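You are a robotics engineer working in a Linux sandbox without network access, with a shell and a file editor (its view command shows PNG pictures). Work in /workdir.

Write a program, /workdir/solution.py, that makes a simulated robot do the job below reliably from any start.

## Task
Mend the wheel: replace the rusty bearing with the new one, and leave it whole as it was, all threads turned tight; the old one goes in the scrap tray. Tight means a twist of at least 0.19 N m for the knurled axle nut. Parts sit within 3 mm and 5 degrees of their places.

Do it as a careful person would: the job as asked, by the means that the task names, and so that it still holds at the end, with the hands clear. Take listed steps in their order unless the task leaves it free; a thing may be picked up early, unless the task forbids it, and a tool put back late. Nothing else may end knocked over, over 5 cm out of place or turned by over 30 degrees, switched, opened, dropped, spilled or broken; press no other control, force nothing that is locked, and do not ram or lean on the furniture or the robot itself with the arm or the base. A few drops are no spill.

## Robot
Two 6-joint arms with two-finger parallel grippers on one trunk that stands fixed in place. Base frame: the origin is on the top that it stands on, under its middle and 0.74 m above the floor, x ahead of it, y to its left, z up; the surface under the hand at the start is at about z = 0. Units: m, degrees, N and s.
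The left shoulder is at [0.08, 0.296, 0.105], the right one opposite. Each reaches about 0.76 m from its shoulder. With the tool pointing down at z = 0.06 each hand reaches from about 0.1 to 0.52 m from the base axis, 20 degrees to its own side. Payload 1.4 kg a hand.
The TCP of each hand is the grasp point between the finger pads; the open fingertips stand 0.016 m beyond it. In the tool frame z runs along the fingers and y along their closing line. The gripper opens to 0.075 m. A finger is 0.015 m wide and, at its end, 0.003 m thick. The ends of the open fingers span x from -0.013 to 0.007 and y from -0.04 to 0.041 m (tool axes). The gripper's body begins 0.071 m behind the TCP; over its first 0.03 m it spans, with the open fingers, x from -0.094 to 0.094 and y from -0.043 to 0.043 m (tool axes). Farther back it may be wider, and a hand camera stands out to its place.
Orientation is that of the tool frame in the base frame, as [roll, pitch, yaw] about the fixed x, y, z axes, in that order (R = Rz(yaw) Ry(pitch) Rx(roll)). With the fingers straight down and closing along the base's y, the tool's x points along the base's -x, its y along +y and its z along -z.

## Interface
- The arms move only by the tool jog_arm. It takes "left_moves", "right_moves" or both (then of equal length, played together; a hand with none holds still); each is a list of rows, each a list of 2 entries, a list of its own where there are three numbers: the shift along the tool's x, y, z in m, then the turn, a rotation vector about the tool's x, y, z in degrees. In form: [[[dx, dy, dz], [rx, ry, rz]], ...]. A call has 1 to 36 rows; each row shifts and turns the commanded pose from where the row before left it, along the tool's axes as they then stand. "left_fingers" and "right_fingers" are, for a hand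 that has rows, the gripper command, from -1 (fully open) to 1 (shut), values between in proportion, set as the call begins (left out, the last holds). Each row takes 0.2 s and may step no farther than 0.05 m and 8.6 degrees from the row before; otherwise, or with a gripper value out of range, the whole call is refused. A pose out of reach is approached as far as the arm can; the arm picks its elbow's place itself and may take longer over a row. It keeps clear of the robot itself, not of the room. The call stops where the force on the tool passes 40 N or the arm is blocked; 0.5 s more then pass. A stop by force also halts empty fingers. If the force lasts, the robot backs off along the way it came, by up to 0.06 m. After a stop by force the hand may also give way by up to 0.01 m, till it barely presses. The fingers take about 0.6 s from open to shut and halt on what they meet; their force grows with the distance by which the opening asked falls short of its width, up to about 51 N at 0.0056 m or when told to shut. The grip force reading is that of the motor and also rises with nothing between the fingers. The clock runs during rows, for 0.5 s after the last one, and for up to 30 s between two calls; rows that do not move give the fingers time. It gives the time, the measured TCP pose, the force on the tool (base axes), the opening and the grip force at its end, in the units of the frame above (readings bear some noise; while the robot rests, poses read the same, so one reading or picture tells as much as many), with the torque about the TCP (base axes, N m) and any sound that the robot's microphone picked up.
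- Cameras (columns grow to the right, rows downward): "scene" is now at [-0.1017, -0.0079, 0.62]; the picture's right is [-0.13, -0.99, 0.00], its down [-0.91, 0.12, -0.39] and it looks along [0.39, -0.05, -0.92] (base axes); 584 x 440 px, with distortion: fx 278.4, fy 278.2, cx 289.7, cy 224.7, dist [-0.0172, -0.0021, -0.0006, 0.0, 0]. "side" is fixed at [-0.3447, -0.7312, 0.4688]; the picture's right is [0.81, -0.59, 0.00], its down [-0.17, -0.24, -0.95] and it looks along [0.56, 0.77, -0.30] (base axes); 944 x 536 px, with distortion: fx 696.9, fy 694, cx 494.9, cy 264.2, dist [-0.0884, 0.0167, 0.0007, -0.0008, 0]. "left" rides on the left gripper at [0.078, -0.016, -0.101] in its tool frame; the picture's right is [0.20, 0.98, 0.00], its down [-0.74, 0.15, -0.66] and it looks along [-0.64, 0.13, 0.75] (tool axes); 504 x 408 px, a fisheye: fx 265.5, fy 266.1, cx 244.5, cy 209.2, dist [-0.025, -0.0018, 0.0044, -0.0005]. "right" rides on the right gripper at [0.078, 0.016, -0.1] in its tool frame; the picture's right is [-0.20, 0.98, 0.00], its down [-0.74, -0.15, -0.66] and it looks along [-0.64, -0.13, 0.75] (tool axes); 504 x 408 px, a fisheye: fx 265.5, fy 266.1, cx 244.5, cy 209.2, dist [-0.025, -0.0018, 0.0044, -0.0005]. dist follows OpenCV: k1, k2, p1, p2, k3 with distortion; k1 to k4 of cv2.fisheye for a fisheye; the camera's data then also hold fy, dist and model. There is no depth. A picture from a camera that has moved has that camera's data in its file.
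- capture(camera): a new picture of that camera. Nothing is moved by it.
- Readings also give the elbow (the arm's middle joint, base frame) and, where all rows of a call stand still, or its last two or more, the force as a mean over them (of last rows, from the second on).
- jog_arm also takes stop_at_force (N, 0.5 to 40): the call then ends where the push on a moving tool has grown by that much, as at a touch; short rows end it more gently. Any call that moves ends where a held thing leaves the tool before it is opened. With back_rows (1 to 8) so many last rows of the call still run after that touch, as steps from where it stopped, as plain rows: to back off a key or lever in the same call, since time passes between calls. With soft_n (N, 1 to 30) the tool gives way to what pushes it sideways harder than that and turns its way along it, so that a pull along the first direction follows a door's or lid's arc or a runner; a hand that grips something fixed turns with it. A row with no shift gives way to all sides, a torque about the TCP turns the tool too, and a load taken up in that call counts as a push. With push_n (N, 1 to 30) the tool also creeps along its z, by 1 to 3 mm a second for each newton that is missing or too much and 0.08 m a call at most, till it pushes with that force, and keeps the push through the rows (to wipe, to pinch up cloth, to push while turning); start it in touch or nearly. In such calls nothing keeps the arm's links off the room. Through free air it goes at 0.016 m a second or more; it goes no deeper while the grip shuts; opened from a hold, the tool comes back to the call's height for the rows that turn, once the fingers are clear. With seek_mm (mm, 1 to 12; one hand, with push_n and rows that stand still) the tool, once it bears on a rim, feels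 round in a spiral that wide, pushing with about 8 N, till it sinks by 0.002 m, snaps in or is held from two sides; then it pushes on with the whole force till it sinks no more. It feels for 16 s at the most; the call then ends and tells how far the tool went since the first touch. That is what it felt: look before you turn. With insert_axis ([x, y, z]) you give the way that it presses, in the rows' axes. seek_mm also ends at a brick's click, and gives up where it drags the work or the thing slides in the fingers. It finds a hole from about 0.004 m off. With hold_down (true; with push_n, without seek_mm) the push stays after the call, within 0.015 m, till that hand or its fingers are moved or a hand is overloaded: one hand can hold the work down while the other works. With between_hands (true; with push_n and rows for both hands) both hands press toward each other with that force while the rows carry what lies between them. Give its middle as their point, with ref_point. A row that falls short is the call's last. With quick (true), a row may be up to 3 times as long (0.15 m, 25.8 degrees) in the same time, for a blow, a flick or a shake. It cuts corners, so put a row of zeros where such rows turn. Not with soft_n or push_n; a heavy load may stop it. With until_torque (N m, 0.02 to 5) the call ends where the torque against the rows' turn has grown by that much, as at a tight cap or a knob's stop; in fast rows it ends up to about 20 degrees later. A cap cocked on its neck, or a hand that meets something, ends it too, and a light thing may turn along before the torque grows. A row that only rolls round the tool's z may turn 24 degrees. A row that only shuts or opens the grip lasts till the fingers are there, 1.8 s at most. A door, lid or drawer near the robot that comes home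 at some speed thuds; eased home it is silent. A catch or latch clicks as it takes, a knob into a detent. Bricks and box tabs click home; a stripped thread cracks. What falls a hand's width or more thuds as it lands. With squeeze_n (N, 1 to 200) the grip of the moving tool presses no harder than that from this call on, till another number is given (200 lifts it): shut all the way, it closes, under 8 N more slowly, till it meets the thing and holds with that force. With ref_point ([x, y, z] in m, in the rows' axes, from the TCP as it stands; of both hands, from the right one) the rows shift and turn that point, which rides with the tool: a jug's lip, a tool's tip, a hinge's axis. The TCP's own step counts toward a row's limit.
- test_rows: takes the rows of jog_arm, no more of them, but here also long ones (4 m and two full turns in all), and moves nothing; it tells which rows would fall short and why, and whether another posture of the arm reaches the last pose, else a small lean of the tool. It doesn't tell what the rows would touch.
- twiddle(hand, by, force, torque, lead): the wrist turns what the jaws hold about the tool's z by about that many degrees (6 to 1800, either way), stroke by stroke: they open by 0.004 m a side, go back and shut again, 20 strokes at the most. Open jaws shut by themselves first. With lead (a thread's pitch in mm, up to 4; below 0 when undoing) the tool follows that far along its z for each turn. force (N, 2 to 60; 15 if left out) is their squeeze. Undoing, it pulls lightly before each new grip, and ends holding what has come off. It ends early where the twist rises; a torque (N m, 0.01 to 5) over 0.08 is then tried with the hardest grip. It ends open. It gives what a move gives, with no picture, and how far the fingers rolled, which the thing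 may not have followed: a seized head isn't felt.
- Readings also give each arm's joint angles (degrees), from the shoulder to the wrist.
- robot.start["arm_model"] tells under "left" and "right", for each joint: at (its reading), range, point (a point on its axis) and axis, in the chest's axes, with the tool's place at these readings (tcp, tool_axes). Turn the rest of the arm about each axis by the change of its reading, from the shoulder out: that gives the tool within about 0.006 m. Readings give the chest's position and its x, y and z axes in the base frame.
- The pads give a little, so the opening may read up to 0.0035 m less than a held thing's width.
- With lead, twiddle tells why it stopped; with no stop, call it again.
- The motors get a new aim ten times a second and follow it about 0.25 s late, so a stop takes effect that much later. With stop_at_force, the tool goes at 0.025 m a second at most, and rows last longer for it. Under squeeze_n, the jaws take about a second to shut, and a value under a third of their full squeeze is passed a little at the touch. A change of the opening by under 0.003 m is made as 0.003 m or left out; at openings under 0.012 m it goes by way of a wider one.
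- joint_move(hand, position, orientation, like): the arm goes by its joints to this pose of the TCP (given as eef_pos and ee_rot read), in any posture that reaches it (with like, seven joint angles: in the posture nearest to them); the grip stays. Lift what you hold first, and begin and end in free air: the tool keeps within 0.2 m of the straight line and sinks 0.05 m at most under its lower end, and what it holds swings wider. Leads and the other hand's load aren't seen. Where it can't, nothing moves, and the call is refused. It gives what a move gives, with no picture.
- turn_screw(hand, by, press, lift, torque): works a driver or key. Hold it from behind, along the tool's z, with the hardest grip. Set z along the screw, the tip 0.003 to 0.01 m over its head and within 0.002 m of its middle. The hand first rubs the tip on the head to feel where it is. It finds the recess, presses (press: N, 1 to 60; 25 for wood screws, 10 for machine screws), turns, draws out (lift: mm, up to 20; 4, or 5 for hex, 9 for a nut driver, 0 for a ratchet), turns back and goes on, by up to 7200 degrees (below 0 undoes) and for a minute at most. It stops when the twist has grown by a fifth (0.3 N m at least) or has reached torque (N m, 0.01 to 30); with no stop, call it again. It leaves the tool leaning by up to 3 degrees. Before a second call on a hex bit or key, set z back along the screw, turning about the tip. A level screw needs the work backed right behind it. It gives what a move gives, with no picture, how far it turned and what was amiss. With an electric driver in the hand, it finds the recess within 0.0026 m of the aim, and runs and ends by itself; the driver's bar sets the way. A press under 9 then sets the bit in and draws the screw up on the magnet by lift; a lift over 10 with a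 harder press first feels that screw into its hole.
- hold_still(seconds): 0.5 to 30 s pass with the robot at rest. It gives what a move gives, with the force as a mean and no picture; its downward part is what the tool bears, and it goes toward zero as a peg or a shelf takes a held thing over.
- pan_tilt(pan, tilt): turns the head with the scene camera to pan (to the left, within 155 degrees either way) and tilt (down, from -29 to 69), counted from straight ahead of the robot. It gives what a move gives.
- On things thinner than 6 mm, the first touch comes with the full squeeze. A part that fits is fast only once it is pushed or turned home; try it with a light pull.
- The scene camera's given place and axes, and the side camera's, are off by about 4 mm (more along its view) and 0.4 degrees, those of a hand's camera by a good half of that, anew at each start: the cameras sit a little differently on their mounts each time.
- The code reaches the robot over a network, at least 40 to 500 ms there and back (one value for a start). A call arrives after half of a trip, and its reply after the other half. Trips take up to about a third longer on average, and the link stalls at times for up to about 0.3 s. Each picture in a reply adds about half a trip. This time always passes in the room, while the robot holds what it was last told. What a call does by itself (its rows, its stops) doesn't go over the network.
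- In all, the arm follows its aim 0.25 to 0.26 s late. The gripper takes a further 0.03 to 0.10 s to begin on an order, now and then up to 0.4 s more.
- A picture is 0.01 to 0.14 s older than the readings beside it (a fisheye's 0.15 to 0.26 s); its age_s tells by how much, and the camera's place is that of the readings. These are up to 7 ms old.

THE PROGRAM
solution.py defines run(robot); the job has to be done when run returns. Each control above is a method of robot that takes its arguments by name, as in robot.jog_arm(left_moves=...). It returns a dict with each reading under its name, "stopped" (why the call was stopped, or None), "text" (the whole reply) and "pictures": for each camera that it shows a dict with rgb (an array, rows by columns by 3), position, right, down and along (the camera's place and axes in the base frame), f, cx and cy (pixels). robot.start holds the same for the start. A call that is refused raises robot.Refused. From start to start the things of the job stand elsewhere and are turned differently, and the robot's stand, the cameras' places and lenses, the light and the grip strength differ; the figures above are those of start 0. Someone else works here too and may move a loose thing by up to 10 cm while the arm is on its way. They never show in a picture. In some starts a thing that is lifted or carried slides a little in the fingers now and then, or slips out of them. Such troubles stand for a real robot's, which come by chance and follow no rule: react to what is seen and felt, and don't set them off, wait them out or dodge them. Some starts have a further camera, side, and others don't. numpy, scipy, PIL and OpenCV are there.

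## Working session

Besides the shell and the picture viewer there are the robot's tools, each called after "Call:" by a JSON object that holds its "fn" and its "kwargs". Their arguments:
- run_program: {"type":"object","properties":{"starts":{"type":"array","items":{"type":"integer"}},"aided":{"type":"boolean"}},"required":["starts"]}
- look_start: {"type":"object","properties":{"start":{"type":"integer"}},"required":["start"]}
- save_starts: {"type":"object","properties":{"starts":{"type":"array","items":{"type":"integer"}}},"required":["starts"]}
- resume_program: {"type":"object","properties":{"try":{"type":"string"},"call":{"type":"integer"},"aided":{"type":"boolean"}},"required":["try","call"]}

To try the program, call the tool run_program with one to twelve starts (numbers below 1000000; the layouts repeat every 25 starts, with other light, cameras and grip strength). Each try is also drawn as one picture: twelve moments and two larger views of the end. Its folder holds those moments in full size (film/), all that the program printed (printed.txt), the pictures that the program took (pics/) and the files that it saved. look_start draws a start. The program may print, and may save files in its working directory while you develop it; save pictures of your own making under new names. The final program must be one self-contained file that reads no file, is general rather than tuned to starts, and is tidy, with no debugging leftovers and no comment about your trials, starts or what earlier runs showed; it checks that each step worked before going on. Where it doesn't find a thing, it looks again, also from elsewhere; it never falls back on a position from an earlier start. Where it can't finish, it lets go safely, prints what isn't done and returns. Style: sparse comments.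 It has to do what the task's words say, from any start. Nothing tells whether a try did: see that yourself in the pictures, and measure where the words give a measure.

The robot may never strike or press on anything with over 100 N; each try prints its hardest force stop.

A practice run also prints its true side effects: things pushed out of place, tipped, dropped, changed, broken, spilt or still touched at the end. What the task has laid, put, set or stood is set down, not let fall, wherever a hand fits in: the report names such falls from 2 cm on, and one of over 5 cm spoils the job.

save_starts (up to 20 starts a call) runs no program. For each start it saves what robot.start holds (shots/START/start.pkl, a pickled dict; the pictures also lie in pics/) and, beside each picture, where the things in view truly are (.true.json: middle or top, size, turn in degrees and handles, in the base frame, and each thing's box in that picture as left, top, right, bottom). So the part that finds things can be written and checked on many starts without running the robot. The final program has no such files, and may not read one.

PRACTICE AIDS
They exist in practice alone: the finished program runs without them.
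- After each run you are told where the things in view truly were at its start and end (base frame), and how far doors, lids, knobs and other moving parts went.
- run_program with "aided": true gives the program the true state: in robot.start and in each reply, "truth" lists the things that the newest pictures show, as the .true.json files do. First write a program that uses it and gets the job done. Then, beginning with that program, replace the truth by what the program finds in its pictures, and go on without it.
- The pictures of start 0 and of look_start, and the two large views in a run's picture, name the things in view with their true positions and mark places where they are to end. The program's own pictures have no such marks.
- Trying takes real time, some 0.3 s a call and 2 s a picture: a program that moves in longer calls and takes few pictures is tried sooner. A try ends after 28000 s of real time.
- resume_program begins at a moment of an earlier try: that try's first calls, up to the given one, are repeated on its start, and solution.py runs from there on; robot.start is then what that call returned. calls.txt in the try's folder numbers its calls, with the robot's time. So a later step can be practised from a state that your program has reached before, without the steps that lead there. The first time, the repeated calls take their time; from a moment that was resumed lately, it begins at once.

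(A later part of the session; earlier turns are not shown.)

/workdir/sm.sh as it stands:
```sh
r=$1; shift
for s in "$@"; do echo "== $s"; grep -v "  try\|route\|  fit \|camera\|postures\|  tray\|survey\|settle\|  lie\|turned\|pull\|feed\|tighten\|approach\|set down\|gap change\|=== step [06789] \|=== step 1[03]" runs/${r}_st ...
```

```bash
cd /workdir && cat src/a_geo.py src/b_parts.py
```

```text
"""Mends the sack truck wheel: strips the axle, swaps the rusty bearing and builds the stack up again."""
from contextlib import suppress
from itertools import islice, permutations

import cv2
import numpy as np
from scipy.spatial.transform import Rotation

UP = np.array([0.0, 0.0, 1.0])
LEVEL = np.array([1.0, 1.0, 0.0])
norm = np.linalg.norm


class Trouble(Exception):
    pass


class Slipped(Trouble):
    pass


class Beyond(Trouble):
    """This hand cannot find or reach the part; the other one may."""


# Geometry

def unit(v):
    return v / norm(v, axis=-1, keepdims=True)


def ramp(x, lo, hi):
    return np.clip((x - lo) / (hi - lo), 0, 1)


def rotv(v):
    return Rotation.from_rotvec(v).as_matrix()


def logr(R):
    return Rotation.from_matrix(R).as_rotvec()


def toward(heading):
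    return np.array([np.cos(np.radians(heading)), np.sin(np.radians(heading)), 0.0])


def heading_of(v):
    return np.degrees(np.arctan2(v[1], v[0]))


def frame(axis):
    x = unit(np.cross([0.0, 1.0, 0.0], axis) if abs(axis[1]) < 0.9 else np.cross(axis, UP))
    return np.column_stack([x, np.cross(axis, x), axis])


def tool(yaw, tilt):
    """Fingers down, the camera facing the heading yaw; tilt swings the fingers toward that heading."""
    return Rotation.from_euler('ZY', [yaw, 180 - tilt], degrees=True).as_matrix()


class Chain:
    def __init__(self, model, chest):
        self.used = [i for i, a in enumerate(model['axis']) if norm(a) > 0.5]
        self.at = np.radians(model['at'])[self.used]
        self.low, self.high = np.radians(model['range'])[self.used].T
        self.points = np.array(model['point'])[self.used] + chest
        self.axes = unit(np.array(model['axis'])[self.used])
        self.skews = [np.cross(np.eye(3), a) for a in self.axes]
        self.tcp = np.array(model['tcp']) + chest
        self.R = Rotation.from_matrix(np.array(model['tool_axes']).T).as_matrix()

    def links(self, q):
        """The tool's pose, and a point and the axis of each joint."""
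        R, t, points, axes = np.eye(3), np.zeros(3), [], []
        for p, a, K, d in zip(self.points, self.axes, self.skews, q - self.at):
            points.append(R @ p + t)
            axes.append(R @ a)
            S = np.eye(3) + np.sin(d) * K + (1 - np.cos(d)) * K @ K
            t = t + R @ (p - S @ p)
            R = R @ S
        return R @ self.tcp + t, R @ self.R, np.array(points), np.array(axes)

    def forward(self, q):
        p, R, points, axes = self.links(q)
        return p, R, np.vstack([np.cross(axes, p - points).T, axes.T])

    def guess(self, p, R):
        d = p - 0.15 * R[:, 2] - 0.044 * R[:, 0] - self.points[0]
        heading = np.arctan2(d[1], d[0])
        twist = (np.arctan2(-R[0, 1], R[1, 1]) - heading + np.pi) % (2 * np.pi) - np.pi
        return np.r_[heading * np.sign(self.axes[0, 2]), np.radians([10, 105, 55, 90]), twist * np.sign(self.axes[5, 2])]

    def inverse(self, p, R, q):
        """Joint angles near q for a pose, whatever the joints' ranges; None if it is beyond the arm."""
        weight = np.array([1, 1, 1, 0.2, 0.2, 0.2])
        for _ in range(30):
            here, axes, J = self.forward(q)
            e = np.r_[p - here, logr(R @ axes.T)] * weight
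            if norm(e) < 1e-5:
                return q
            J = J * weight[:, None]
            dq = np.linalg.solve(J.T @ J + 1e-4 * np.eye(6), J.T @ e)
            q = q + dq * min(1, 0.4 / np.abs(dq).max())
        return None

    def slack(self, q):
        return -np.inf if q is None else np.degrees(np.minimum(q - self.low, self.high - q).min())


# The parts

RED, DARK, STEEL, BLUE, GOLD, GREEN, RUST, NONE, OUTSIDE = range(9)


class Shape:
    """A turned part; its outline is given as (radius, height, material of the face that follows) in mm."""

    def __init__(self, *outline):
        points = np.array(outline, float)
        self.a = points[:, :2] / 1000
        self.b = np.roll(self.a, -1, axis=0)
        self.material = points[:, 2].astype(int)
        self.radius, self.height = self.a.max(0)

    def cast(self, o, d):
        (r0, z0), (r1, z1) = self.a.T, self.b.T
        flat = z1 == z0
        k = (r1 - r0) / np.where(flat, 1, z1 - z0)
        dz = np.where(np.abs(d[:, 2:]) < 1e-9, 1e-9, d[:, 2:])
        dd, od, oo = (d[:, :2] ** 2).sum(1, keepdims=True), d[:, :2] @ o[:2, None], o[:2] @ o[:2]
        m = r0 + k * (o[2] - z0)
        A, B, C = dd - (k * dz) ** 2, od - m * k * dz, oo - m * m
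        with np.errstate(invalid='ignore', divide='ignore'):
            root = np.sqrt(B * B - A * C)
            best = np.full(A.shape, np.inf)
            for t in ((-B - root) / A, (-B + root) / A):
                z = o[2] + t * dz
                best = np.where(~flat & (t > 0) & ((z - z0) * (z - z1) <= 0), np.minimum(best, t), best)
            t = (z0 - o[2]) / dz
            r = np.sqrt(oo + 2 * t * od + t * t * dd)
            best = np.where(flat & (t > 0) & ((r - r0) * (r - r1) <= 0), t, best)
        return best.min(1), self.material[best.argmin(1)]

    def contour(self, eye, spacing):
        """Points and tangents of its circles and of its flanks' outlines as seen from eye."""
        P, T = [], []
        for (r0, z0), (r1, z1) in zip(self.a, self.b):
            if r0 > 0:
                a = np.linspace(0, 2 * np.pi, int(np.clip(2 * np.pi * r0 / spacing, 16, 120)), endpoint=False)
                P.append(np.c_[r0 * np.cos(a), r0 * np.sin(a), np.full(len(a), z0)])
                T.append(np.c_[-np.sin(a), np.cos(a), 0 * a])
            if abs(z1 - z0) > 0.002 and r0 > 0:
                c = (r0 + (r1 - r0) / (z1 - z0) * (eye[2] - z0)) / (norm(eye[:2]) + 1e-9)
                for side in (-1, 1) if abs(c) < 1 else ():
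                    a = np.arctan2(eye[1], eye[0]) + side * np.arccos(c)
                    p0, p1 = (np.array([r * np.cos(a), r * np.sin(a), z]) for r, z in ((r0, z0), (r1, z1)))
                    n = int(abs(z1 - z0) / spacing) + 1
                    P.append(p0 + np.outer(np.arange(n) + 0.5, p1 - p0) / n)
                    T.append(np.tile(unit(p1 - p0), (n, 1)))
        return np.vstack(P), np.vstack(T)


class Body:
    """Shapes on one axis, each with the height of its foot."""

    def __init__(self, shapes, foot, axis=UP):
        self.shapes, self.foot, self.axis = shapes, np.array(foot, float), np.array(axis, float)
        self.middle = max((z + 0.75 * s.height for s, z in shapes if s is not AXLE), default=0.0)
        self.spread = np.zeros((5, 5))

    def at(self, z):
        return self.foot + z * self.axis

    @property
    def centre(self):
        return self.at(self.middle)

    @property
    def lean(self):
        return np.degrees(np.arccos(np.clip(self.axis[2], -1, 1)))

    def carried(self, p, R):
        return Body(self.shapes, p + R @ self.foot, R @ self.axis)

    def within(self, p, R):
        return self.carried(-R.T @ p, R.T)

    def distance(self, P):
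        z = (P - self.foot) @ self.axis
        r = norm(P - self.foot - np.outer(z, self.axis), axis=1)
        outlines = [np.float32(shape.a + [0, foot]) for shape, foot in self.shapes]
        return -np.max([[cv2.pointPolygonTest(outline, point, True) for point in zip(r, z)] for outline in outlines], axis=0)

    def cast(self, eye, d):
        F = frame(self.axis)
        t, m = map(np.array, zip(*(s.cast((eye - self.at(z)) @ F, d @ F) for s, z in self.shapes)))
        return t.min(0), m[t.argmin(0), np.arange(len(d))]

    def contour(self, eye, spacing):
        F = frame(self.axis)
        found = [(*s.contour((eye - self.at(z)) @ F, spacing), z) for s, z in self.shapes]
        return np.vstack([P @ F.T + self.at(z) for P, _, z in found]), np.vstack([T @ F.T for _, T, _ in found])


class Part:
    """seat: height of its foot on the axle; the pads take it at the height grip, where it is so wide."""

    def __init__(self, name, shape, seat, grip, width, weight=0.0, play=0.013):
        self.name, self.shape, self.seat, self.grip, self.width, self.weight = name, shape, seat, grip, width, weight
        self.opening = min(width + 2 * play, 0.075)

    def body(self, foot, axis=UP):
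        return Body([(self.shape, 0.0)], foot, axis)

    def lying(self, place, axis):
        """The part with that axis, lying where the pads would take it if it stood on place."""
        half = self.shape.height / 2
        return self.body(place + self.grip * UP - (half + (self.grip - half) * axis[2]) * axis, axis)

    def place_of(self, body):
        return body.foot - self.lying(0 * UP, body.axis).foot


def ring(bore, radius, height, material):
    return Shape(*((r, z, material) for r, z in (
        (bore + 1, 0), (bore, 1), (bore, height - 1), (bore + 1, height),
        (radius - 1, height), (radius, height - 1), (radius, 1), (radius - 1, 0))))


AXLE = Shape((0, 143, STEEL), (5, 143, NONE), (5, 128, STEEL), (8, 128, NONE), (8, 119, NONE), (10, 117, NONE),
             (10, 34, NONE), (0, 34, NONE))
STAND = Shape((0, 34, GREEN), (18, 34, GREEN), (18, 8, GREEN), (48, 8, GREEN), (48, 0, GREEN), (0, 0, GREEN))
BEARING = Shape((10.5, 1, NONE), (10.5, 15, NONE), (11.2, 16, STEEL), (13, 16, BLUE), (18, 16, STEEL), (20.2, 16, NONE),
                (21, 15, NONE), (21, 1, NONE), (20.2, 0, STEEL), (18, 0, BLUE), (13, 0, STEEL), (11.2, 0, NONE))
RUSTY = Part('rusty bearing', ring(10.5, 21, 16, RUST), 0.034, 0.0085, 0.041)
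SPARE = Part('new bearing', BEARING, 0.034, 0.009, 0.041, play=0.01)
WHEEL = Part('wheel', Shape(
    (21.5, 49, RED), (21.5, 56, RED), (27, 56, RED), (27, 31, RED), (55, 31, RED), (55, 46, RED), (61, 46, DARK),
    (72, 47, DARK), (78.5, 41, DARK), (80, 28, DARK), (78.5, 15, DARK), (72, 9, DARK), (61, 10, RED), (55, 10, RED),
    (55, 25, RED), (27, 25, RED), (27, 0, RED), (21.5, 0, RED), (21.5, 7, RED), (14, 7, RED), (14, 49, RED)),
    0.043, 0.043, 0.053, weight=5.2)
OUTER = Part('outer bearing', BEARING, 0.092, 0.0155, 0.041)
COLLAR = Part('collar', ring(10.4, 15.8, 10, DARK), 0.108, 0.009, 0.031)
NUT = Part('nut', Shape((8.7, 0, GOLD), (8.7, 16, GOLD), (19.1, 16, GOLD), (19.8, 15.3, GOLD), (19.8, 4, GOLD), (16, 4, GOLD),
                        (16, 0, GOLD)), 0.119, 0.011, 0.039)
CAP = Part('cap', Shape((0, 18, RED), (11.8, 18, RED), (14.8, 15, RED), (14.8, 0, RED), (5, 0, RED), (5, 10, RED), (0, 10, RED)),
           0.135, 0.0115, 0.029)
PITCH = 0.0015
TRAY_HALF, TRAY_RIM, TRAY_FLOOR = np.array([0.07, 0.05]), 0.036, 0.004
LEAFLET_HALF, LEAFLET_DEPTH, LEAFLET_TOP, LEAFLET_SLOPE = 0.21, 0.2, 0.265, np.radians(63)
```

```bash
cd /workdir && cat src/d_arm.py
```

```text
# The arms

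STILL = [[0, 0, 0], [0, 0, 0]]
WIDEST = 0.075
STIFFNESS = np.array([80.0, 80, 80, 40, 10, 10])
LAG = np.array([0, 0, 0, 0.5, 0.5, 0.5])
PAD = np.array([-0.002, 0, 0.01])
# The hand in tool axes, in mm; a finger's y counts from its inner face.
FINGER = np.array([(5, 0, 16), (5, 3, 16), (-4.4, 0, 16), (-4.4, 3, 16), (7, 0, -11), (7, 7, -11), (-28, 0, -11),
                   (-28, 7, -11), (7, 16, -32), (-46, 0, -32), (-46, 16, -32), (7, 25, -54), (-64, 25, -54),
                   (7, 0, -71), (7, 25, -71), (-79, 0, -71), (-79, 25, -71)]) / 1000
FINGERTIP = np.array([(6.9, 5.4, -6), (4.9, 3, 16), (4.9, 0, 16), (-4.4, 0, 16), (-18.2, 0, 0)]) / 1000
RAIL = np.array([(7, y, z) for y in (-50, 50) for z in (-64, -110)]) / 1000
HAND_BALLS = np.array([(*(34 * toward(a) + [-44, 0, -88]), 18) for a in range(0, 360, 45)]
                      + [(-44, 0, z, 45) for z in (-130, -180, -230)] + [(75, 0, -112, 32), (30, 0, -125, 20)]) / 1000


def pinch(part, tilt, aside=0.0, higher=0.0):
    """The part in tool axes, as a hand with that tilt should hold it."""
    axis = tool(0, tilt).T @ UP
    return part.body(PAD + [0, aside, 0] - (part.grip + higher) * axis, axis)


def tilt_of(hold):
    return np.degrees(np.arctan2(-hold.axis[0], -hold.axis[2]))


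def propped(part, hold, tilt):
    """An upright stand-in for the held part, to set it down on its rim with the hand at that tilt."""
    axis, half = tool(0, tilt).T @ UP, part.shape.height / 2
    cos, sin = hold.axis @ axis, norm(np.cross(hold.axis, axis))
    return part.body(hold.at(half) - ((part.shape.a - [0, half]) @ [sin, -cos]).max() * axis, axis)


def stand(hold, foot, R):
    """The tool pose near R that stands what is held upright on foot."""
    R = rotv(np.cross(R @ hold.axis, UP)) @ R
    return foot - R @ hold.foot, R


def dragged(hold, foot, R):
    """About where the part ends when the finger that stands on it closes."""
    return foot - 0.025 * np.sign(hold.foot[1]) * R[:, 1] * LEVEL


def eased(length, step):
    """Shares of a way, row by row, with a soft start and end."""
    n = int(np.ceil(length / step - 1e-6))
    paces = np.array([0.5] + [1] * (n - 1) + [0.4, 0.1] if n > 1 else [1])
    return np.cumsum(paces) / paces.sum()


def on_finger(points, gap, side):
    return (points + [0, gap / 2, 0]) * [1, side, 1]


class Arm:
    """Poses are true ones: they come from the read joints plus offsets that the hand camera learns, site by site."""

    def __init__(self, robot, name):
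        self.robot, self.name = robot, name
        self.chain = Chain(robot.start['arm_model'][name], np.array(robot.start['chest position']))
        self.base = self.chain.points[0] * LEVEL
        self.offset = np.radians([0, 0.5, 0.5, 1.0, 0, 0])
        self.spread = np.diag(np.radians([2.5, 1.2, 1.2, 2.5, 2.0, 2.0]) ** 2)
        self.site, self.sites = 'axle', {}
        self.friction = np.radians([[0.35, 0.7, 0.65, 0.6, 0.55, 0.46], [0.43, 1.0, 1.0, 0.5, 0.64, 0.54]])
        self.gain, self.camera_shift = 1.0, np.zeros(3)
        self.part = self.hold = None
        self.load, self.width, self.unsure, self.heard = 0.0, 0.0, False, ''
        self.read(robot.start)
        self.aim = self.lead = self.learnt_at = self.q

    def read(self, reply):
        value = {key[len(self.name) + 1:]: np.array(v) for key, v in reply.items() if key.startswith(self.name + '_')}
        self.reading = value['eef_pos'], Rotation.from_euler('xyz', value['ee_rot'], degrees=True).as_matrix()
        self.joints = value['joint angles'].tolist()
        self.q = self.chain.inverse(*self.reading, np.radians(self.joints)[self.chain.used])
        self.gap, self.twist = float(value['finger_gap']), value['moment'][2]
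        self.heard += ' '.join(line for line in reply.get('text', '').split('\n') if 'heard' in line)
        self.reply = reply  #DEV

    @property
    def pose(self):
        return self.chain.forward(self.q + self.offset)[:2]

    @property
    def held(self):
        return self.hold.carried(*self.pose)

    def heading(self, p):
        return heading_of(p - self.base)

    def swung(self, q):
        return np.degrees(q[0]) * np.sign(self.chain.axes[0, 2])

    def perch(self, heading, radius=0.21):
        """Joint positions with the hand high up, at that heading and radius from the arm's base."""
        pose = self.base + [radius, 0, 0.213], tool(0, 14)
        q = self.chain.inverse(*pose, self.chain.guess(*pose))
        return np.r_[np.radians(heading) * np.sign(self.chain.axes[0, 2]), q[1:]]

    def gate(self, heading):
        """A perch on the way to that heading, well away from the trunk."""
        side = np.sign(self.base[1])
        return self.perch(side * max(side * heading, -25), 0.19)

    def solve(self, pose, near=None):
        q = self.chain.inverse(*pose, self.chain.guess(*pose) if near is None else near + self.offset)
        return None if q is None else q - self.offset

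    def slack(self, *poses):
        return min(self.chain.slack(self.solve(pose)) for pose in poses)

    def balls(self, q, gap=None):
        """The wrist, the hand and, unless a gap is given, what it holds, as balls (x, y, z, radius)."""
        fingers = np.vstack([on_finger(FINGER, gap or self.gap, side) for side in (-1, 1)])
        balls = [HAND_BALLS, np.c_[fingers, np.full(len(fingers), 0.001)]]
        if self.part and not gap:
            r = self.part.shape.height / 2
            rim = np.array([toward(a) for a in range(0, 360, 30)]) @ frame(self.hold.axis).T
            balls.append(np.c_[self.hold.at(r) + rim * (self.part.shape.radius - 0.8 * r), np.full(len(rim), r)])
        balls = np.vstack(balls)
        p, R, points, axes = self.chain.links(q + self.offset)
        motor = points[4] + 0.04 * axes[4] * np.sign(axes[4] @ (points[4] - points[5]))
        return np.vstack([np.c_[p + balls[:, :3] @ R.T, balls[:, 3]], np.c_[[points[3], motor], [0.04, 0.036]]])

    def passes(self, path, then=()):
        """Whether the robot would follow these joint positions without meeting itself."""
        aims = self.aims([*path, *then])[0]
        picks = np.unique(np.linspace(0, len(path) - 1, 36 - len(then)).round().astype(int))
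        rows = self.rows([aims[i] for i in picks] + aims[len(path):], np.inf)[0]
        return 'short' not in self.robot.test_rows(**{self.name + '_moves': rows})['text']

    def anchor(self):
        """Makes the commanded pose a known one."""
        p, R = self.reading
        self.aim = self.lead = self.q
        angles = Rotation.from_matrix(R).as_euler('xyz', degrees=True)
        with suppress(self.robot.Refused):
            self.read(self.robot.joint_move(hand=self.name, position=p.tolist(), orientation=angles.tolist(), like=self.joints))

    def jog(self, rows, opening=None, **options):
        """Returns whether the rows ran out, rather than ending on the torque asked for."""
        if opening is not None:
            options[self.name + '_fingers'] = float(np.clip(1 - 2 * opening / WIDEST, -1, 1))
        reply = self.robot.jog_arm(**{self.name + '_moves': rows}, **options)
        self.read(reply)
        stop, short = reply['stopped'] or '', 'out of reach' in reply['text']
        note(self, reply)  #DEV
        if stop:
            self.aim = self.lead = self.q
        elif short:
            self.anchor()
        if self.part and self.gap < max(self.width - 0.008, 0.005):
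            raise Slipped(f'the {self.part.name} slipped out')
        if short or (stop and 'torque grew' not in stop):
            raise Trouble(stop or f'the {self.name} arm fell short')
        return not stop

    def fingers(self, opening):
        self.jog([STILL] * 2, opening)

    def rows(self, aims, scale=1):
        """The rows to these aims and the aim that they end in. The robot rounds rows, so the remainder is carried on."""
        rows, last, aims = [], self.aim, list(aims)
        p0, R0 = self.chain.forward(last)[:2]
        while aims:
            p, R = self.chain.forward(aims[0])[:2]
            shift, turn = (R0.T @ (p - p0)).round(4), np.degrees(logr(R0.T @ R)).round(1)
            if norm(shift) > 0.049 * scale or norm(turn) > 8.5 * scale:
                aims.insert(0, (last + aims[0]) / 2)
            else:
                rows.append([shift.tolist(), turn.tolist()])
                p0, R0, last = p0 + R0 @ shift, R0 @ rotv(np.radians(turn)), aims.pop(0)
        end = self.chain.inverse(p0, R0, last)
        return rows, last if end is None else end

    def aims(self, path, push=0.0):
        """What to command for these joint positions: the aims lead by the joints' friction, lag and sag."""
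        aims, lead, last, way = [], self.lead, self.q, np.zeros(6)
        for q in path:
            step = q - last
            moving = np.abs(step) > np.radians(0.025)
            way = np.where(moving, step + way * (way * step > 0), way)
            last = np.where(moving, q, last)
            lead = np.where(moving, q + np.where(step > 0, self.friction[0], -self.friction[1]), lead)
            sag = self.chain.forward(q)[2][2] * (self.load - push) / STIFFNESS
            aims.append(np.clip(lead + sag + LAG * step, self.chain.low + 0.003, self.chain.high - 0.003))
        return aims, lead, way

    def drive(self, path, push=0.0, free=0.0, **options):
        """Follows joint positions; a move through free air corrects the friction by the share free of its error."""
        if any(self.chain.slack(q) < -4 for q in path):
            raise Trouble(f'the {self.name} arm cannot reach that far')
        q0 = self.q  #DEV
        aims, self.lead, way = self.aims([*path, path[-1]], push)
        rows, self.aim = self.rows(aims, 3 if options.get('quick') else 1)
        rows.append(STILL)
        finished = all(self.jog(rows[i:i + 36], **options) for i in range(0, len(rows), 36))
        DRIVES.append((self.name, DEV['clock'], q0, path[-1], way, self.aim, self.q, free, self.load, push, self.friction, finished, self.part and self.part.name))  #DEV
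        if free:
            short = np.clip(path[-1] - self.q, -0.01, 0.01) * free
            self.friction = np.clip(self.friction + [short * (way > 0), -short * (way < 0)], 0.001, 0.03)
        return finished

    def follow(self, poses, **options):
        path = [self.q]
        for pose in poses:
            path.append(self.solve(pose, path[-1]))
            if path[-1] is None:
                raise Trouble(f'the {self.name} arm cannot reach that far')
        return self.drive(path[1:], **options)

    def move(self, pose, step=0.015, **options):
        (p0, R0), (p, R) = self.pose, pose
        turn = logr(R0.T @ R)
        shares = eased(max(norm(p - p0) / step, np.degrees(norm(turn)) / 4), 1)
        return self.follow([(p0 + s * (p - p0), R0 @ rotv(s * turn)) for s in shares], **options)

    def settle(self, pose, within, **options):
        """Moves, and again until the hand is that close to the pose."""
        self.move(pose, **options)
        for _ in range(2):
            log('  settle', (self.pose[0] - pose[0]) * 1000, np.degrees(logr(self.pose[1] @ pose[1].T)))  #DEV
            if norm(self.pose[0] - pose[0]) < within:
                break
            self.move(pose, free=0.6)

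    def rise(self, height, **options):
        """Goes straight up, as far toward that height of the TCP as the arm reaches."""
        p, R = self.pose
        for z in np.arange(height, p[2], -0.01):
            if self.chain.slack(self.solve((p * LEVEL + z * UP, R), self.q)) > 1:
                return self.move((p * LEVEL + z * UP, R), **options)

    def let_go(self, opening):
        self.part = self.hold = None
        self.load, self.lead = 0.0, self.q
        rows, self.aim = self.rows([self.q])
        self.jog(rows)
        self.fingers(opening)

    def hand_view(self, pic):
        """The picture with its camera in tool axes."""
        view, (p, R) = View(pic, self.gain), self.reading
        view.carry(self.camera_shift - R.T @ p, R.T)
        return view

    def glance(self):
        return self.hand_view(self.robot.capture(camera=self.name)['pictures'][self.name])

    def look(self):
        view = self.glance()
        for side in (-1, 1):
            finger = on_finger(FINGER, self.gap, side)
            view.hide(finger[:8])
            view.hide(finger[4:])
        view.hide(RAIL)
        view.carry(*self.pose)
        return view

    def check_camera(self, views):
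        """Learns from the open grey fingers where the camera really sits, and its colour cast."""
        view, steps = views[-1], np.arange(-13, 13.1, 0.25)
        shifts = np.stack(np.meshgrid(steps, steps), -1).reshape(-1, 2)
        glow = np.mean([np.log(np.maximum(v.rgb[..., 0] - 0.5 * v.rgb[..., 2], 0) + 15) for v in views], axis=0)
        found, slopes, backs = [], [], []
        for side in (-1, 1):
            corners, counts = on_finger(FINGERTIP, self.gap, side), (14, 3, 4, 12)
            T = np.repeat(np.diff(corners, axis=0), counts, axis=0)
            P = np.repeat(corners[:-1], counts, axis=0) + T * np.concatenate([(np.arange(n) + 0.5) / n for n in counts])[:, None]
            uv = view.project(P)
            n = unit(view.project(P + 0.01 * T) - uv)[:, ::-1] * [-side, side]
            outside, inside = (view.sample(uv + shifts[:, None] + s * n, glow) for s in (1, -1))
            found.append(shifts[np.clip(outside - inside, -0.3, 0.5).mean(1).argmax()])
            tip = on_finger(np.array([0.004, 0.001, 0.01]), self.gap, side)
            slopes.append((view.project(tip + 1e-5 * np.eye(3)) - view.project(tip)).T / 1e-5)
            backs += [on_finger(np.array([0.007, y, z]), self.gap, side) for y in (0.008, 0.014) for z in (-0.04, -0.05, -0.06)]
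        J, found = np.vstack(slopes), np.concatenate(found)
        shift = np.linalg.lstsq(J, found, rcond=None)[0]
        log(self.name, 'camera', shift * 1000, 'res %.2f' % np.abs(J @ shift - found).max())  #DEV
        if np.abs(J @ shift - found).max() < 1.5:
            self.camera_shift = -shift
        greys = [v.sample(view.project(np.array([backs])))[0] for v in views]
        self.gain = balance(np.median(np.vstack(greys), axis=0), 0.0)

    def work_at(self, site):
        if site != self.site:
            self.sites[self.site] = self.offset, self.spread, self.learnt_at
            self.offset, self.spread, self.learnt_at = self.sites.get(site, self.sites[self.site])
            self.site = site

    def learn(self, seen, known, play=0.0002):
        """Shifts the offsets so that what was seen lies where it is known to be, within play; returns it in that place."""
        gone = np.degrees(np.abs(self.q - self.learnt_at))
        spread = self.spread + np.diag(np.radians(0.05 + 0.1 * np.tanh(gone) + 0.008 * gone.max()) ** 2)
        noise = seen.spread + np.diag(np.square([play, play, 0.0002, 0.003, 0.003]))
        seen, start = seen.within(*self.pose), self.offset
        for _ in range(3):
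            p, R, J = self.chain.forward(self.q + self.offset)
            body = seen.carried(p, R)
            H = np.vstack([J[:3] + np.cross(J[3:].T, body.centre - p).T, np.cross(J[3:].T, body.axis).T[:2]])
            miss = np.r_[known.centre - body.centre, (known.axis - body.axis)[:2]]
            K = spread @ H.T @ np.linalg.inv(H @ spread @ H.T + noise)
            self.offset = start + K @ (miss + H @ (self.offset - start))
        self.spread, self.learnt_at = (np.eye(6) - K @ H) @ spread, self.q
        return seen.carried(*self.pose)
```

```bash
cd /workdir && cat src/c_see.py src/z_dev.py
```

```text
# Seeing

WOOD = np.array([0.16, -0.2])


def tint(rgb):
    return np.log((rgb[..., ::2] + 6) / (rgb[..., 1:2] + 6))


def balance(colour, true_tint):
    u, v = np.exp(np.clip(true_tint - tint(colour), -0.25, 0.25))
    return np.array([u, 1, v], np.float32)


def materials(rgb):
    """How much each colour is like each material."""
    (u, v), top = np.moveaxis(tint(rgb), -1, 0), rgb.max(-1)
    grey = ramp(u - v, 0.33, 0.15) * ramp(np.abs(u), 0.3, 0.15) * ramp(v - u, 0.45, 0.2)
    red = ramp(u + np.minimum(v, 0), 0.15, 0.45)
    return np.stack([
        red,
        np.maximum(ramp(top, 130, 70) * grey, ramp(top, 42, 26) * (1 - red)),
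        ramp(top, 60, 120) * grey,
        ramp(v - u, 0.1, 0.45),
        ramp(v, -0.4, -0.7) * ramp(u + v, 0.1, -0.2),
        ramp(u, -0.14, -0.3) * ramp(v, 0.2, 0.05),
        ramp(u + v, -0.03, 0.06) * ramp(u, 0.0, 0.06) * ramp(u, 0.65, 0.45),
        0 * u], -1)


class View:
    def __init__(self, pic, gain=1.0):
        self.rgb = cv2.GaussianBlur(np.asarray(pic['rgb'], np.float32) * gain, (0, 0), 0.6)
        self.eye = np.array(pic['position'], float)
        self.R = Rotation.from_matrix(np.column_stack([pic['right'], pic['down'], pic['along']])).as_matrix()
        self.f = np.array([pic['f'], pic.get('fy', pic['f'])])
        self.c = np.array([pic['cx'], pic['cy']])
        self.k = np.r_[pic.get('dist', []), np.zeros(5)][:5]
        self.fisheye = pic.get('model') == 'fisheye'
        self.hidden = np.zeros(self.rgb.shape[:2], np.uint8)

    def carry(self, p, R):
        self.eye, self.R = p + R @ self.eye, R @ self.R

    def distort(self, x):
        k, r2 = self.k, np.minimum((x ** 2).sum(-1, keepdims=True), 3.0)
        if self.fisheye:
            return x * (1 + r2 * (k[0] + r2 * (k[1] + r2 * (k[2] + r2 * k[3]))))
        p = k[[3, 2]]
        return x * (1 + r2 * (k[0] + r2 * (k[1] + r2 * k[4])) + 2 * (x @ p)[..., None]) + r2 * p

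    def project(self, P):
        X = (P - self.eye) @ self.R
        if self.fisheye:
            r = norm(X[..., :2], axis=-1, keepdims=True) + 1e-12
            x = X[..., :2] / r * np.minimum(np.arctan2(r, X[..., 2:]), 1.6)
        else:
            x = X[..., :2] / np.maximum(X[..., 2:], 1e-3)
        return self.distort(x) * self.f + self.c

    def pixel(self, p):
        return norm(p - self.eye) / self.f[0]

    def rays(self, uv):
        x = y = (uv - self.c) / self.f
        for _ in range(6):
            x = x + y - self.distort(x)
        t = norm(x, axis=-1, keepdims=True) + 1e-12
        d = np.concatenate([x * np.sin(t) / t, np.cos(t)] if self.fisheye else [x, 1 + 0 * t], -1)
        return unit(d) @ self.R.T

    def sample(self, uv, image=None):
        u, v = np.moveaxis(uv.astype(np.float32), -1, 0)
        return cv2.remap(self.rgb if image is None else image, u, v, cv2.INTER_LINEAR, borderMode=cv2.BORDER_REPLICATE)

    def usable(self, uv):
        h, w = self.hidden.shape
        ok = (uv > 3).all(-1) & (uv < [w - 4, h - 4]).all(-1)
        if self.fisheye:
            ok &= norm((uv - self.c) / self.f, axis=-1) < 0.95
        ij = np.rint(uv * ok[..., None]).astype(int)
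        return ok & (self.hidden[ij[..., 1], ij[..., 0]] == 0)

    def hide(self, P):
        hull = cv2.convexHull(np.rint(self.project(P)).astype(np.int32))
        cv2.fillConvexPoly(self.hidden, hull, 1)
        cv2.polylines(self.hidden, [hull], True, 1, 5)


def level_grid(half, step):
    a = step * np.arange(-int(half / step), int(half / step) + 1)
    return np.stack(np.meshgrid(a, a, [0.0], indexing='ij'), -1)[:, :, 0]


class Plan:
    """A picture redrawn from above, on the level of the point centre."""

    def __init__(self, view, centre, half, step):
        self.points, self.step = centre + level_grid(half, step), step
        uv = view.project(self.points)
        self.rgb, self.seen = view.sample(uv), view.usable(uv).astype(np.float32)
        self.like = materials(self.rgb)

    def mean(self, values, mask):
        total, count = (cv2.filter2D(np.float32(x), -1, np.float32(mask), borderType=cv2.BORDER_CONSTANT)
                        for x in (values * self.seen, self.seen))
        return total / np.maximum(count, 0.6 * mask.sum())

    def match(self, labels):
        """How well a pattern of materials fits around each point."""
        kinds = np.unique(labels[labels < NONE])
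        return np.mean([self.mean(self.like[..., m], labels == m) - self.mean(self.like[..., m], (labels != m) & (labels < OUTSIDE))
                        for m in kinds], axis=0)

    def rounds(self, shape, count=4):
        """The likeliest places of an upright shape, with their scores."""
        grid = level_grid(shape.radius + 0.012, self.step)
        t, labels = shape.cast(10 * UP, unit(grid.reshape(-1, 3) - 10 * UP))
        labels = np.where(np.isfinite(t), labels, NONE).reshape(grid.shape[:2])
        score, found = self.match(np.where(norm(grid, axis=-1) > shape.radius + 0.012, OUTSIDE, labels)), []
        for _ in range(count):
            place = self.points.reshape(-1, 3)[score.argmax()]
            found.append((score.max(), place * LEVEL))
            score = np.where(norm(self.points - place, axis=-1) < 1.5 * shape.radius, -1, score)
        return found

    def oblong(self, material, half, band, yaws):
        """The best place and yaw of a rectangle; band is the other-coloured margin behind, ahead and at the sides."""
        grid, best = level_grid(norm(half) + 1.5 * max(band), self.step), (-1, None, None)
        for yaw in yaws:
            x, y = grid @ toward(yaw), np.abs(grid @ toward(yaw + 90))
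            around = (x > -half[0] - band[0]) & (x < half[0] + band[1]) & (y < half[1] + band[2])
            score = self.match(np.where((np.abs(x) < half[0]) & (y < half[1]), material, np.where(around, NONE, OUTSIDE)))
            if score.max() > best[0]:
                best = score.max(), self.points.reshape(-1, 3)[score.argmax()] * LEVEL, yaw
        return best


def cast(view, bodies, uv):
    d = view.rays(uv)
    t, m = np.full(len(d), np.inf), np.full(len(d), NONE)
    for body in bodies:
        tb, mb = body.cast(view.eye, d)
        m, t = np.where(tb < t, mb, m), np.minimum(t, tb)
    return t, m


def borders(view, body, others, creases):
    """The body's visible borders: points, normals in the picture and the materials on both sides.
    Creases are the edges that have the same material on both sides."""
    P, T = body.contour(view.eye, 3 * view.pixel(body.centre))
    uv = view.project(P)
    n = unit(view.project(P + 1e-4 * T) - uv + 1e-12)[:, ::-1] * [1, -1]
    P, uv, n = (x[view.usable(uv)] for x in (P, uv, n))
    bodies = [body, *others]
    (ta, a), (tb, b) = (cast(view, bodies, uv + s * n) for s in (-0.15, 0.15))
    depth = norm(P - view.eye, axis=1) - np.minimum(ta, tb)
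    keep = np.where(a != b, depth < 0.004, creases & (depth < 0.001))
    P, uv, n, a, b = (x[keep] for x in (P, uv, n, a, b))
    keep = (cast(view, bodies, uv - 2 * n)[1] == a) & (cast(view, bodies, uv + 2 * n)[1] == b)
    return [x[keep] for x in (P, n, a, b)]


def find_steps(view, uv, n, a, b, reach):
    """The offset along each normal to the best step from material a to b, and how clear that is."""
    t = np.arange(-reach - 3, reach + 3.25, 0.5)
    colour = view.sample(uv[:, None] + t[:, None] * n[:, None])
    like, row = materials(colour), np.arange(len(uv))
    side = like[row, :, a] - like[row, :, b]
    k = np.arange(6, len(t) - 6)
    step, shading = (sum(x[:, k - s] - x[:, k + s] for s in (2, 3, 4)) for x in (side, np.log(colour.max(-1) + 10)))
    step = step / np.where((a == NONE) | (b == NONE), 3, 4.5)[:, None]
    step[a == b] = (0.7 * np.abs(shading) * np.maximum(like[row, :, a][:, k], (a == NONE)[:, None]))[a == b].clip(0, 0.7)
    root = np.sqrt(colour + 4)
    change = norm(root[:, 2:] - root[:, :-2], axis=2)
    best = (np.maximum(step, 0) * np.sqrt(change[:, k - 1]) * (1 - 0.5 * (t[k] / reach) ** 2)).argmax(1)
    profile = colour[row[:, None], k[best, None] + np.arange(-4, 5)]
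    jump = profile[:, -1] - profile[:, 0]
    slope = np.maximum((np.diff(profile, axis=1) * jump[:, None]).sum(2), 0) ** 2 + 1e-9
    offset = t[k[best]] + slope @ (np.arange(-3.5, 4) * 0.5) / slope.sum(1)
    return offset, ramp(step[row, best], 0.1, 0.5) * ramp(norm(jump, axis=1), 6, 20)


def track(view, body, others=(), reaches=(12, 6, 3, 2, 2), loose=0.01, lean=4.0, creases=False):
    """Fits the body's place and axis to the picture; returns the share of its borders that were found."""
    centre0, axis0 = body.centre, body.axis
    F = frame(axis0)[:, :2]
    prior = 1 / np.r_[[loose] * 3, [np.radians(lean)] * 2] ** 2
    TRACKS.append(trace(view, body, others, reaches, loose, lean))  #DEV
    for reach in reaches:
        P, n, a, b = borders(view, body, others, creases)
        if len(P) < 12:
            return 0.0
        uv = view.project(P)
        offset, clear = find_steps(view, uv, n, a, b, reach)
        moves = [*np.eye(3)] + [np.cross(w, P - body.centre) for w in F.T]
        J = np.column_stack([((view.project(P + 1e-5 * m) - uv) * n).sum(1) / 1e-5 for m in moves])
        drift = np.r_[body.centre - centre0, np.cross(axis0, body.axis) @ F]
        x = np.zeros(5)
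        for scale in np.geomspace(reach, max(0.4, reach / 8), 8):
            w = clear / (1 + ((offset - J @ x) / scale) ** 2) ** 2 / max(1, scale) ** 2 * min(1, 100 / len(P))
            information = J.T @ (J * w[:, None]) + np.diag(prior)
            x = np.linalg.solve(information, J.T @ (w * offset) - prior * drift)
        centre = body.centre + x[:3]
        body.axis = unit(rotv(F @ x[3:]) @ body.axis)
        body.foot = centre - body.middle * body.axis
    T = np.eye(5)
    T[3:, 3:] = np.cross(F.T, body.axis).T[:2]
    body.spread = T @ np.linalg.inv(information) @ T.T
    view.last = (P, uv, n, a, b, offset, clear, offset - J @ x)  #DEV
    whole = creases * 2.5 * body.shapes[0][0].radius / view.pixel(body.centre)
    return float(clear @ (np.abs(offset - J @ x) < 1.0)) / max(len(P), whole)


def leaning(lean, heading):
    return np.cos(np.radians(lean)) * UP + np.sin(np.radians(lean)) * toward(heading)


def tumble(view, part, middle, axes, others, **options):
    """The different fits of the part around that point, beginning from each of the axes, as (quality, body)."""
    fits, height = [], part.shape.height
    for axis in axes:
        seen = part.body(middle - height / 2 * axis, axis)
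        quality = track(view, seen, others, creases=True, **options)
        if part not in (NUT, CAP) and seen.axis[2] < 0:
            seen = part.body(seen.at(height), -seen.axis)
        if not any(better >= quality and other.axis @ seen.axis > 0.98 for better, other in fits):
            fits.append((quality, seen))
    return fits




import pickle, time, base64
np.set_printoptions(precision=1, suppress=True, linewidth=220)
DEV = dict(calls=0, pics=0, clock=0.0, truth=[], t0=time.time(), resume=__RESUME__, model=__MODEL__, stop=__STOP__, only=__ONLY__, undo=__UNDO__)
TRACKS, DRIVES = [], []
NAMES = {'rusty bearing': 'rusty', 'new bearing': 'bearing', 'outer bearing': 'bearing', 'wheel': 'sack truck wheel', 'collar': 'spacer', 'nut': 'knurled', 'cap': 'hub cap'}
PARTS = {p.name: p for p in (RUSTY, SPARE, WHEEL, OUTER, COLLAR, NUT, CAP)}
SHAPES = {id(p.shape): p.name for p in PARTS.values()}
SHAPES.update({id(AXLE): 'axle', id(STAND): 'stand'})


def log(*a):
    print('%4.0f' % DEV['clock'], *a)


def log_fit(tag, q, seen, known):
    log('  fit', tag, 'q=%.2f' % q, (seen.centre - known.centre) * 1000, np.degrees((seen.axis - known.axis)[:2]), 'pic', DEV['pics'])


def note(arm, reply):
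    extra = [l for l in reply['text'].split('\n') if not l.startswith(('left_', 'right_', 'chest', 'head', 'clock')) and 'allow a turn' not in l and 'stops so far' not in l and l.strip()]
    if extra: log('  !!', *extra, 'gap %.1f' % (arm.gap * 1000))
    if arm.part and abs(arm.gap - DEV.get('gap', 0)) > 0.0005 and DEV.get('part') is arm.part: log('  gap change %.1f -> %.1f' % (DEV['gap'] * 1000, arm.gap * 1000), reply[arm.name + '_grasp_force'])
    DEV['gap'], DEV['part'] = arm.gap, arm.part


def true_place(arm, part):
    if not DEV['truth']: return ''
    arm.robot.capture(camera=arm.name)
    T = [t for t in DEV['truth'] if t['name'].startswith(NAMES[part.name]) and 'centre' in t]
    if not T: return 'TRUE ?'
    t = min(T, key=lambda t: norm(np.array(t['centre']) - arm.pose[0]))
    return 'TRUE %s t%s y%.0f' % (((np.array(t['centre']) - part.shape.height / 2 * UP) * 1000).round().astype(int), t['tilt'], t['yaw'])


def pack(b):
    return [(SHAPES[id(s)], z) for s, z in b.shapes], b.foot.copy(), b.axis.copy()


def trace(view, body, others, reaches, loose, lean):
    if TRACKS and TRACKS[-1]['pic'] == DEV['pics'] and lean in (20, 8): return TRACKS.pop()
    return dict(pic=DEV['pics'], eye=view.eye, R=view.R, hidden=np.packbits(view.hidden), gain=DEV.get('gain'), body=pack(body), others=[pack(o) for o in others], args=(reaches, loose, lean), truth=DEV['truth'])


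class Spy:
    def __init__(self, robot):
        self.robot, self.Refused = robot, robot.Refused
        self.start = dict(robot.start)
        self.start.setdefault('arm_model', DEV['model'])

    def __getattr__(self, name):
        def call(**k):
            r = getattr(self.robot, name)(**k)
            DEV['calls'] += 1; DEV['pics'] += len(r.get('pictures') or {}); DEV['clock'] = r.get('clock', DEV['clock'])
            if name == 'test_rows': DEV['rows'] = '%d rows ' % len([*k.values()][0]) + r['text'].split(' (')[-1][:75]
            if r.get('pictures') and 'truth' in r: DEV['truth'] = r['truth']
            if name == 'capture' and k['camera'] in ('left', 'right'): DEV['gain'] = getattr(DEV['job'], k['camera']).gain
            return r
        return call


def dump():
    import zlib
    pickle.dump(DRIVES, open('drives.pkl', 'wb'))
    open('tracks.pkl', 'wb').write(zlib.compress(pickle.dumps(TRACKS)))


_go = Job.go


def go(job, arm, goal, **options):
    if not (arm.part and DEV.get('armed')): return _go(job, arm, goal, **options)
    DEV['armed'], part = False, arm.part
    rng = np.random.default_rng(int(DEV['clock'] * 1000))
    path = job.route(arm, goal)
    n = int(rng.integers(2, len(path)))
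    arm.drive(path[:n])
    arm.part = None; arm.fingers(0.075); arm.fingers(0.075); arm.part = part
    arm.robot.capture(camera='scene')
    T = [t for t in DEV['truth'] if t['name'].startswith(NAMES[part.name]) and 'centre' in t]
    log('DROP', part.name, 'from', arm.held.foot * 1000, 'to', [((np.array(t['centre']) * 1000).round(), t['tilt']) for t in T], 'axle', job.axle[1].round(2), 'pic', DEV['pics'])
    raise Slipped('test drop')


Job.go = go


def skip_step(job, i, name):
    DEV['job'] = job
    keys = ('offset', 'spread', 'site', 'sites', 'friction', 'gain', 'camera_shift', 'aim', 'lead', 'learnt_at')
    if DEV['resume']:
        s = pickle.loads(base64.b64decode(DEV['resume']))
        if i < s['step']: return True
        DEV['resume'] = None; DEV['calls'] = s['calls']
        for arm in (job.left, job.right): arm.__dict__.update(s[arm.name])
        job.__dict__.update(s['job']); job.stack = [PARTS[n] for n in s['stack']]; job.place = {PARTS[n]: f for n, f in s['place'].items()}
        for n, (centre, bare) in s['floor'].items(): job.floor[n] = centre + level_grid(0.35, 0.004), bare / 1000
    if DEV['only'] and i > 0:
        if i == 1:
            job.done = lambda *a: False
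            job.put_on = lambda arm, part: (job.over_axle(arm), job.check_hold(arm), log('HOLDING', true_place(arm, part)), setattr(job, 'done', lambda *a: True))
            job.shift(job.right, SPARE, job.put_on)
        return True
    DEV['armed'] = i in DEV['undo']
    if DEV['stop'] is not None and i >= DEV['stop']: return True
    s = dict(step=i, calls=DEV['calls'], stack=[p.name for p in job.stack], place={p.name: f for p, f in job.place.items()},
             job={k: v for k, v in job.__dict__.items() if k not in ('robot', 'left', 'right', 'stack', 'place', 'floor', 'fallen')},
             floor={n: (f[0].mean((0, 1)), np.uint8(np.minimum(f[1] * 1000, 255))) for n, f in job.floor.items()})
    for arm in (job.left, job.right): s[arm.name] = {k: arm.__dict__[k] for k in keys}
    pickle.dump(s, open('ck%02d.pkl' % i, 'wb')); dump()
    log('=== step', i, name, 'call', DEV['calls'], 'real %.0f' % (time.time() - DEV['t0']))
    return False


_run = run


def run(robot):
    import sys, io, traceback
    out, sys.stdout = sys.stdout, io.StringIO()
    try:
        _run(Spy(robot))
    except Exception:
        print(traceback.format_exc())
    finally:
        text, sys.stdout = sys.stdout.getvalue(), out
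        dump(); open('log.txt', 'w').write(text)
        print('\n'.join(l[:100] for l in text.splitlines() if not l[:4].strip().isdigit())[-400:])
```

```bash
cd /workdir && N=400 W=170 sh sm.sh 052 8 | tail -45
```

```text
 108   grip nut gap 39.2 59.2 TRUE [165  50 119] t0 y-90
 123   grip nut gap 38.9 58.9 TRUE [165  50 119] t0 y69
 137   grip nut gap 38.1 59.2 TRUE [165  50 120] t0 y-131
 152   grip nut gap 38.9 59.0 TRUE [165  50 121] t0 y28
 167   grip nut gap 39.2 59.3 TRUE [165  50 121] t0 y-173
 182   grip nut gap 38.1 59.1 TRUE [165  50 122] t0 y-13
 197   grip nut gap 38.7 59.0 TRUE [165  50 123] t0 y147
 212   grip nut gap 39.2 59.2 TRUE [165  50 123] t0 y-54
 227   grip nut gap 38.5 58.5 TRUE [165  50 124] t0 y106
 242   grip nut gap 38.7 59.1 TRUE [165  50 125] t0 y-94
 257   grip nut gap 39.2 58.4 TRUE [165  50 125] t0 y65
 272   grip nut gap 38.5 58.8 TRUE [165  50 126] t0 y-135
 286   grip nut gap 38.5 59.0 TRUE [165  50 127] t0 y25
 301   grip nut gap 39.2 59.0 TRUE [165  50 127] t0 y-177
 319   !! heard: thud gap 75.0
 320 DROP nut from [243.4 162.  186.2] to [(array([246., 161.,   8.]), 0)] axle 0.06 pic 56
nut: test drop
 330   examine [162.  56.  90.] 2 TRUE [246 161   0] t0 y-67
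 333   sweep [243.4 162.    0. ] True
 333    glimpse 0.88 [241.4 162.4   3.6]
 341   examine [241.4 162.4   3.6] 2 TRUE [246 161   0] t0 y-67
 346   sweep [265.4 221.1   0. ] True
 346    glimpse 0.94 [241.3 160.2  -0.9]
 354   examine [241.3 160.2  -0.9] 2 TRUE [246 161   0] t0 y-67
 354 === step 3 taking off the collar call 230 real 435
 362   on axle collar q=0.83 [  0.7  -1.  107.4] seat 108.0 lean 0.3
 369   grip collar gap 30.4 59.1 TRUE [165  50 109] t1 y-90
 376   !! heard: thud gap 74.8
 377 DROP collar from [223.3 118.5 178.9] to [(array([234.,  82.,   5.]), 180)] axle 0.06 pic 76
collar: test drop
 382   on axle collar q=0.10 [ -0.8   1.  106.9] seat 108.0 lean 0.3
 382   on axle collar q=0.17 [  0.1   0.7 115.5] seat 108.0 lean 0.2
 382   on axle collar q=0.12 [ -0.7  -2.3 112.5] seat 108.0 lean 0.2
 382   on axle collar q=0.08 [ -2.8   2.1 125.7] seat 108.0 lean 0.2
 389   examine [162.  56.  90.] 2 TRUE [234  82   0] t180 y-93
collar: the left hand cannot get to the collar
collar: the right hand cannot get to the collar
collar: the left hand cannot get to the collar
collar: the right hand cannot get to the collar
collar: the left hand cannot get to the collar
collar: the right hand cannot get to the collar
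collar: the left hand cannot get to the collar
collar: the right hand cannot get to the collar
collar: the left hand cannot get to the collar
Stopped: the collar could not be put in its place. Not done: taking off the collar, taking off the outer bearing, taking off the wheel, laying the cap ready, laying the n
```

```bash
cd /workdir && N=400 W=170 sh sm.sh 052 14 | tail -32; N=400 W=170 sh sm.sh 052 12 | tail -25
```

```text
 222   grip nut gap 38.4 54.9 TRUE [165  50 124] t0 y17
 238   grip nut gap 38.8 54.6 TRUE [165  50 124] t0 y-175
 253   grip nut gap 39.0 55.3 TRUE [165  50 125] t0 y-5
 269   grip nut gap 38.2 55.2 TRUE [165  50 126] t0 y164
 285   grip nut gap 38.9 54.8 TRUE [165  50 126] t0 y-26
 301   grip nut gap 39.0 54.6 TRUE [165  50 127] t0 y144
 321   !! heard: thud gap 74.6
 322 DROP nut from [263.8 222.4 184.8] to [(array([264., 224.,   8.]), 0)] axle 0.05 pic 54
nut: test drop
 327   sweep [263.8 222.4   0. ] True
 327    glimpse 0.93 [264.6 223.2   7.4]
 335   examine [264.6 223.2   7.4] 2 TRUE [264 224   0] t0 y-90
 335 === step 3 taking off the collar call 203 real 415
 345   on axle collar q=0.89 [  0.5  -0.9 107.2] seat 108.0 lean 0.3
 352   grip collar gap 30.5 55.3 TRUE [165  50 108] t0 y-90
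 359 DROP collar from [192.8  73.9 172.3] to [(array([194.,  76.,  89.]), 55)] axle 0.05 pic 65
collar: test drop
 365   on axle collar q=0.09 [ -1.5   1.9 106.6] seat 108.0 lean 0.3
 365   on axle collar q=0.14 [ -1.8  -2.1 116.4] seat 108.0 lean 0.1
 365   on axle collar q=0.18 [ -0.3  -1.5 111.3] seat 108.0 lean 0.4
 365   on axle collar q=0.11 [ -2.1   1.4 125.5] seat 108.0 lean 0.2
 373   examine [162.  50.  90.] 2 TRUE [194  76  84] t55 y-72
collar: the left hand cannot get to the collar
collar: the right hand cannot get to the collar
collar: the left hand cannot get to the collar
collar: the right hand cannot get to the collar
collar: the left hand cannot get to the collar
collar: the right hand cannot get to the collar
collar: the left hand cannot get to the collar
collar: the right hand cannot get to the collar
collar: the left hand cannot get to the collar
Stopped: the collar could not be put in its place. Not done: taking off the collar, taking off the outer bearing, taking off the wheel, laying the cap ready, laying the n
 602   on axle rusty bearing q=0.98 [-0.2 -0.  35.1] seat 34.0 lean 0.0
 611   grip rusty bearing gap 40.0 59.3 TRUE [165 100  34] t0 y-89
 620   !! heard: thud gap 75.0
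 622 DROP rusty bearing from [162.4  78.4 155. ] to [(array([335., -33.,  20.]), 90)] axle 0.1 pic 112
rusty bearing: test drop
 629   on axle rusty bearing q=0.16 [-6.1 -2.9 33.8] seat 34.0 lean 0.1
 629   on axle rusty bearing q=0.17 [-6.5 -2.7 41.7] seat 34.0 lean 0.1
 629   on axle rusty bearing q=0.08 [  3.3  -2.5 112.2] seat 34.0 lean 0.1
 629   on axle rusty bearing q=0.08 [  1.7  -1.9 128.1] seat 34.0 lean 0.1
 636   sweep [162.4  78.4   0. ] True
 639   sweep [158.  96.   0.] True
 647   sweep [278.1 127.6   0. ] True
 651   sweep [ 160.1 -104.1    0. ] True
 651    glimpse 0.56 [344.2 -25.6  12.6]
 662   examine [344.2 -25.6  12.6] 2 TRUE [335 -33  12] t90 y-31
rusty bearing: the right hand cannot get to the rusty bearing
rusty bearing: the left hand cannot get to the rusty bearing
rusty bearing: the right hand cannot get to the rusty bearing
rusty bearing: the left hand cannot get to the rusty bearing
rusty bearing: the right hand cannot get to the rusty bearing
rusty bearing: the left hand cannot get to the rusty bearing
rusty bearing: the right hand cannot get to the rusty bearing
rusty bearing: the left hand cannot get to the rusty bearing
rusty bearing: the right hand cannot get to the rusty bearing
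Stopped: the rusty bearing could not be put in its place. Not done: scrapping the rusty bearing, fitting the new bearing, making room, fitting the wheel, fitting the oute
```

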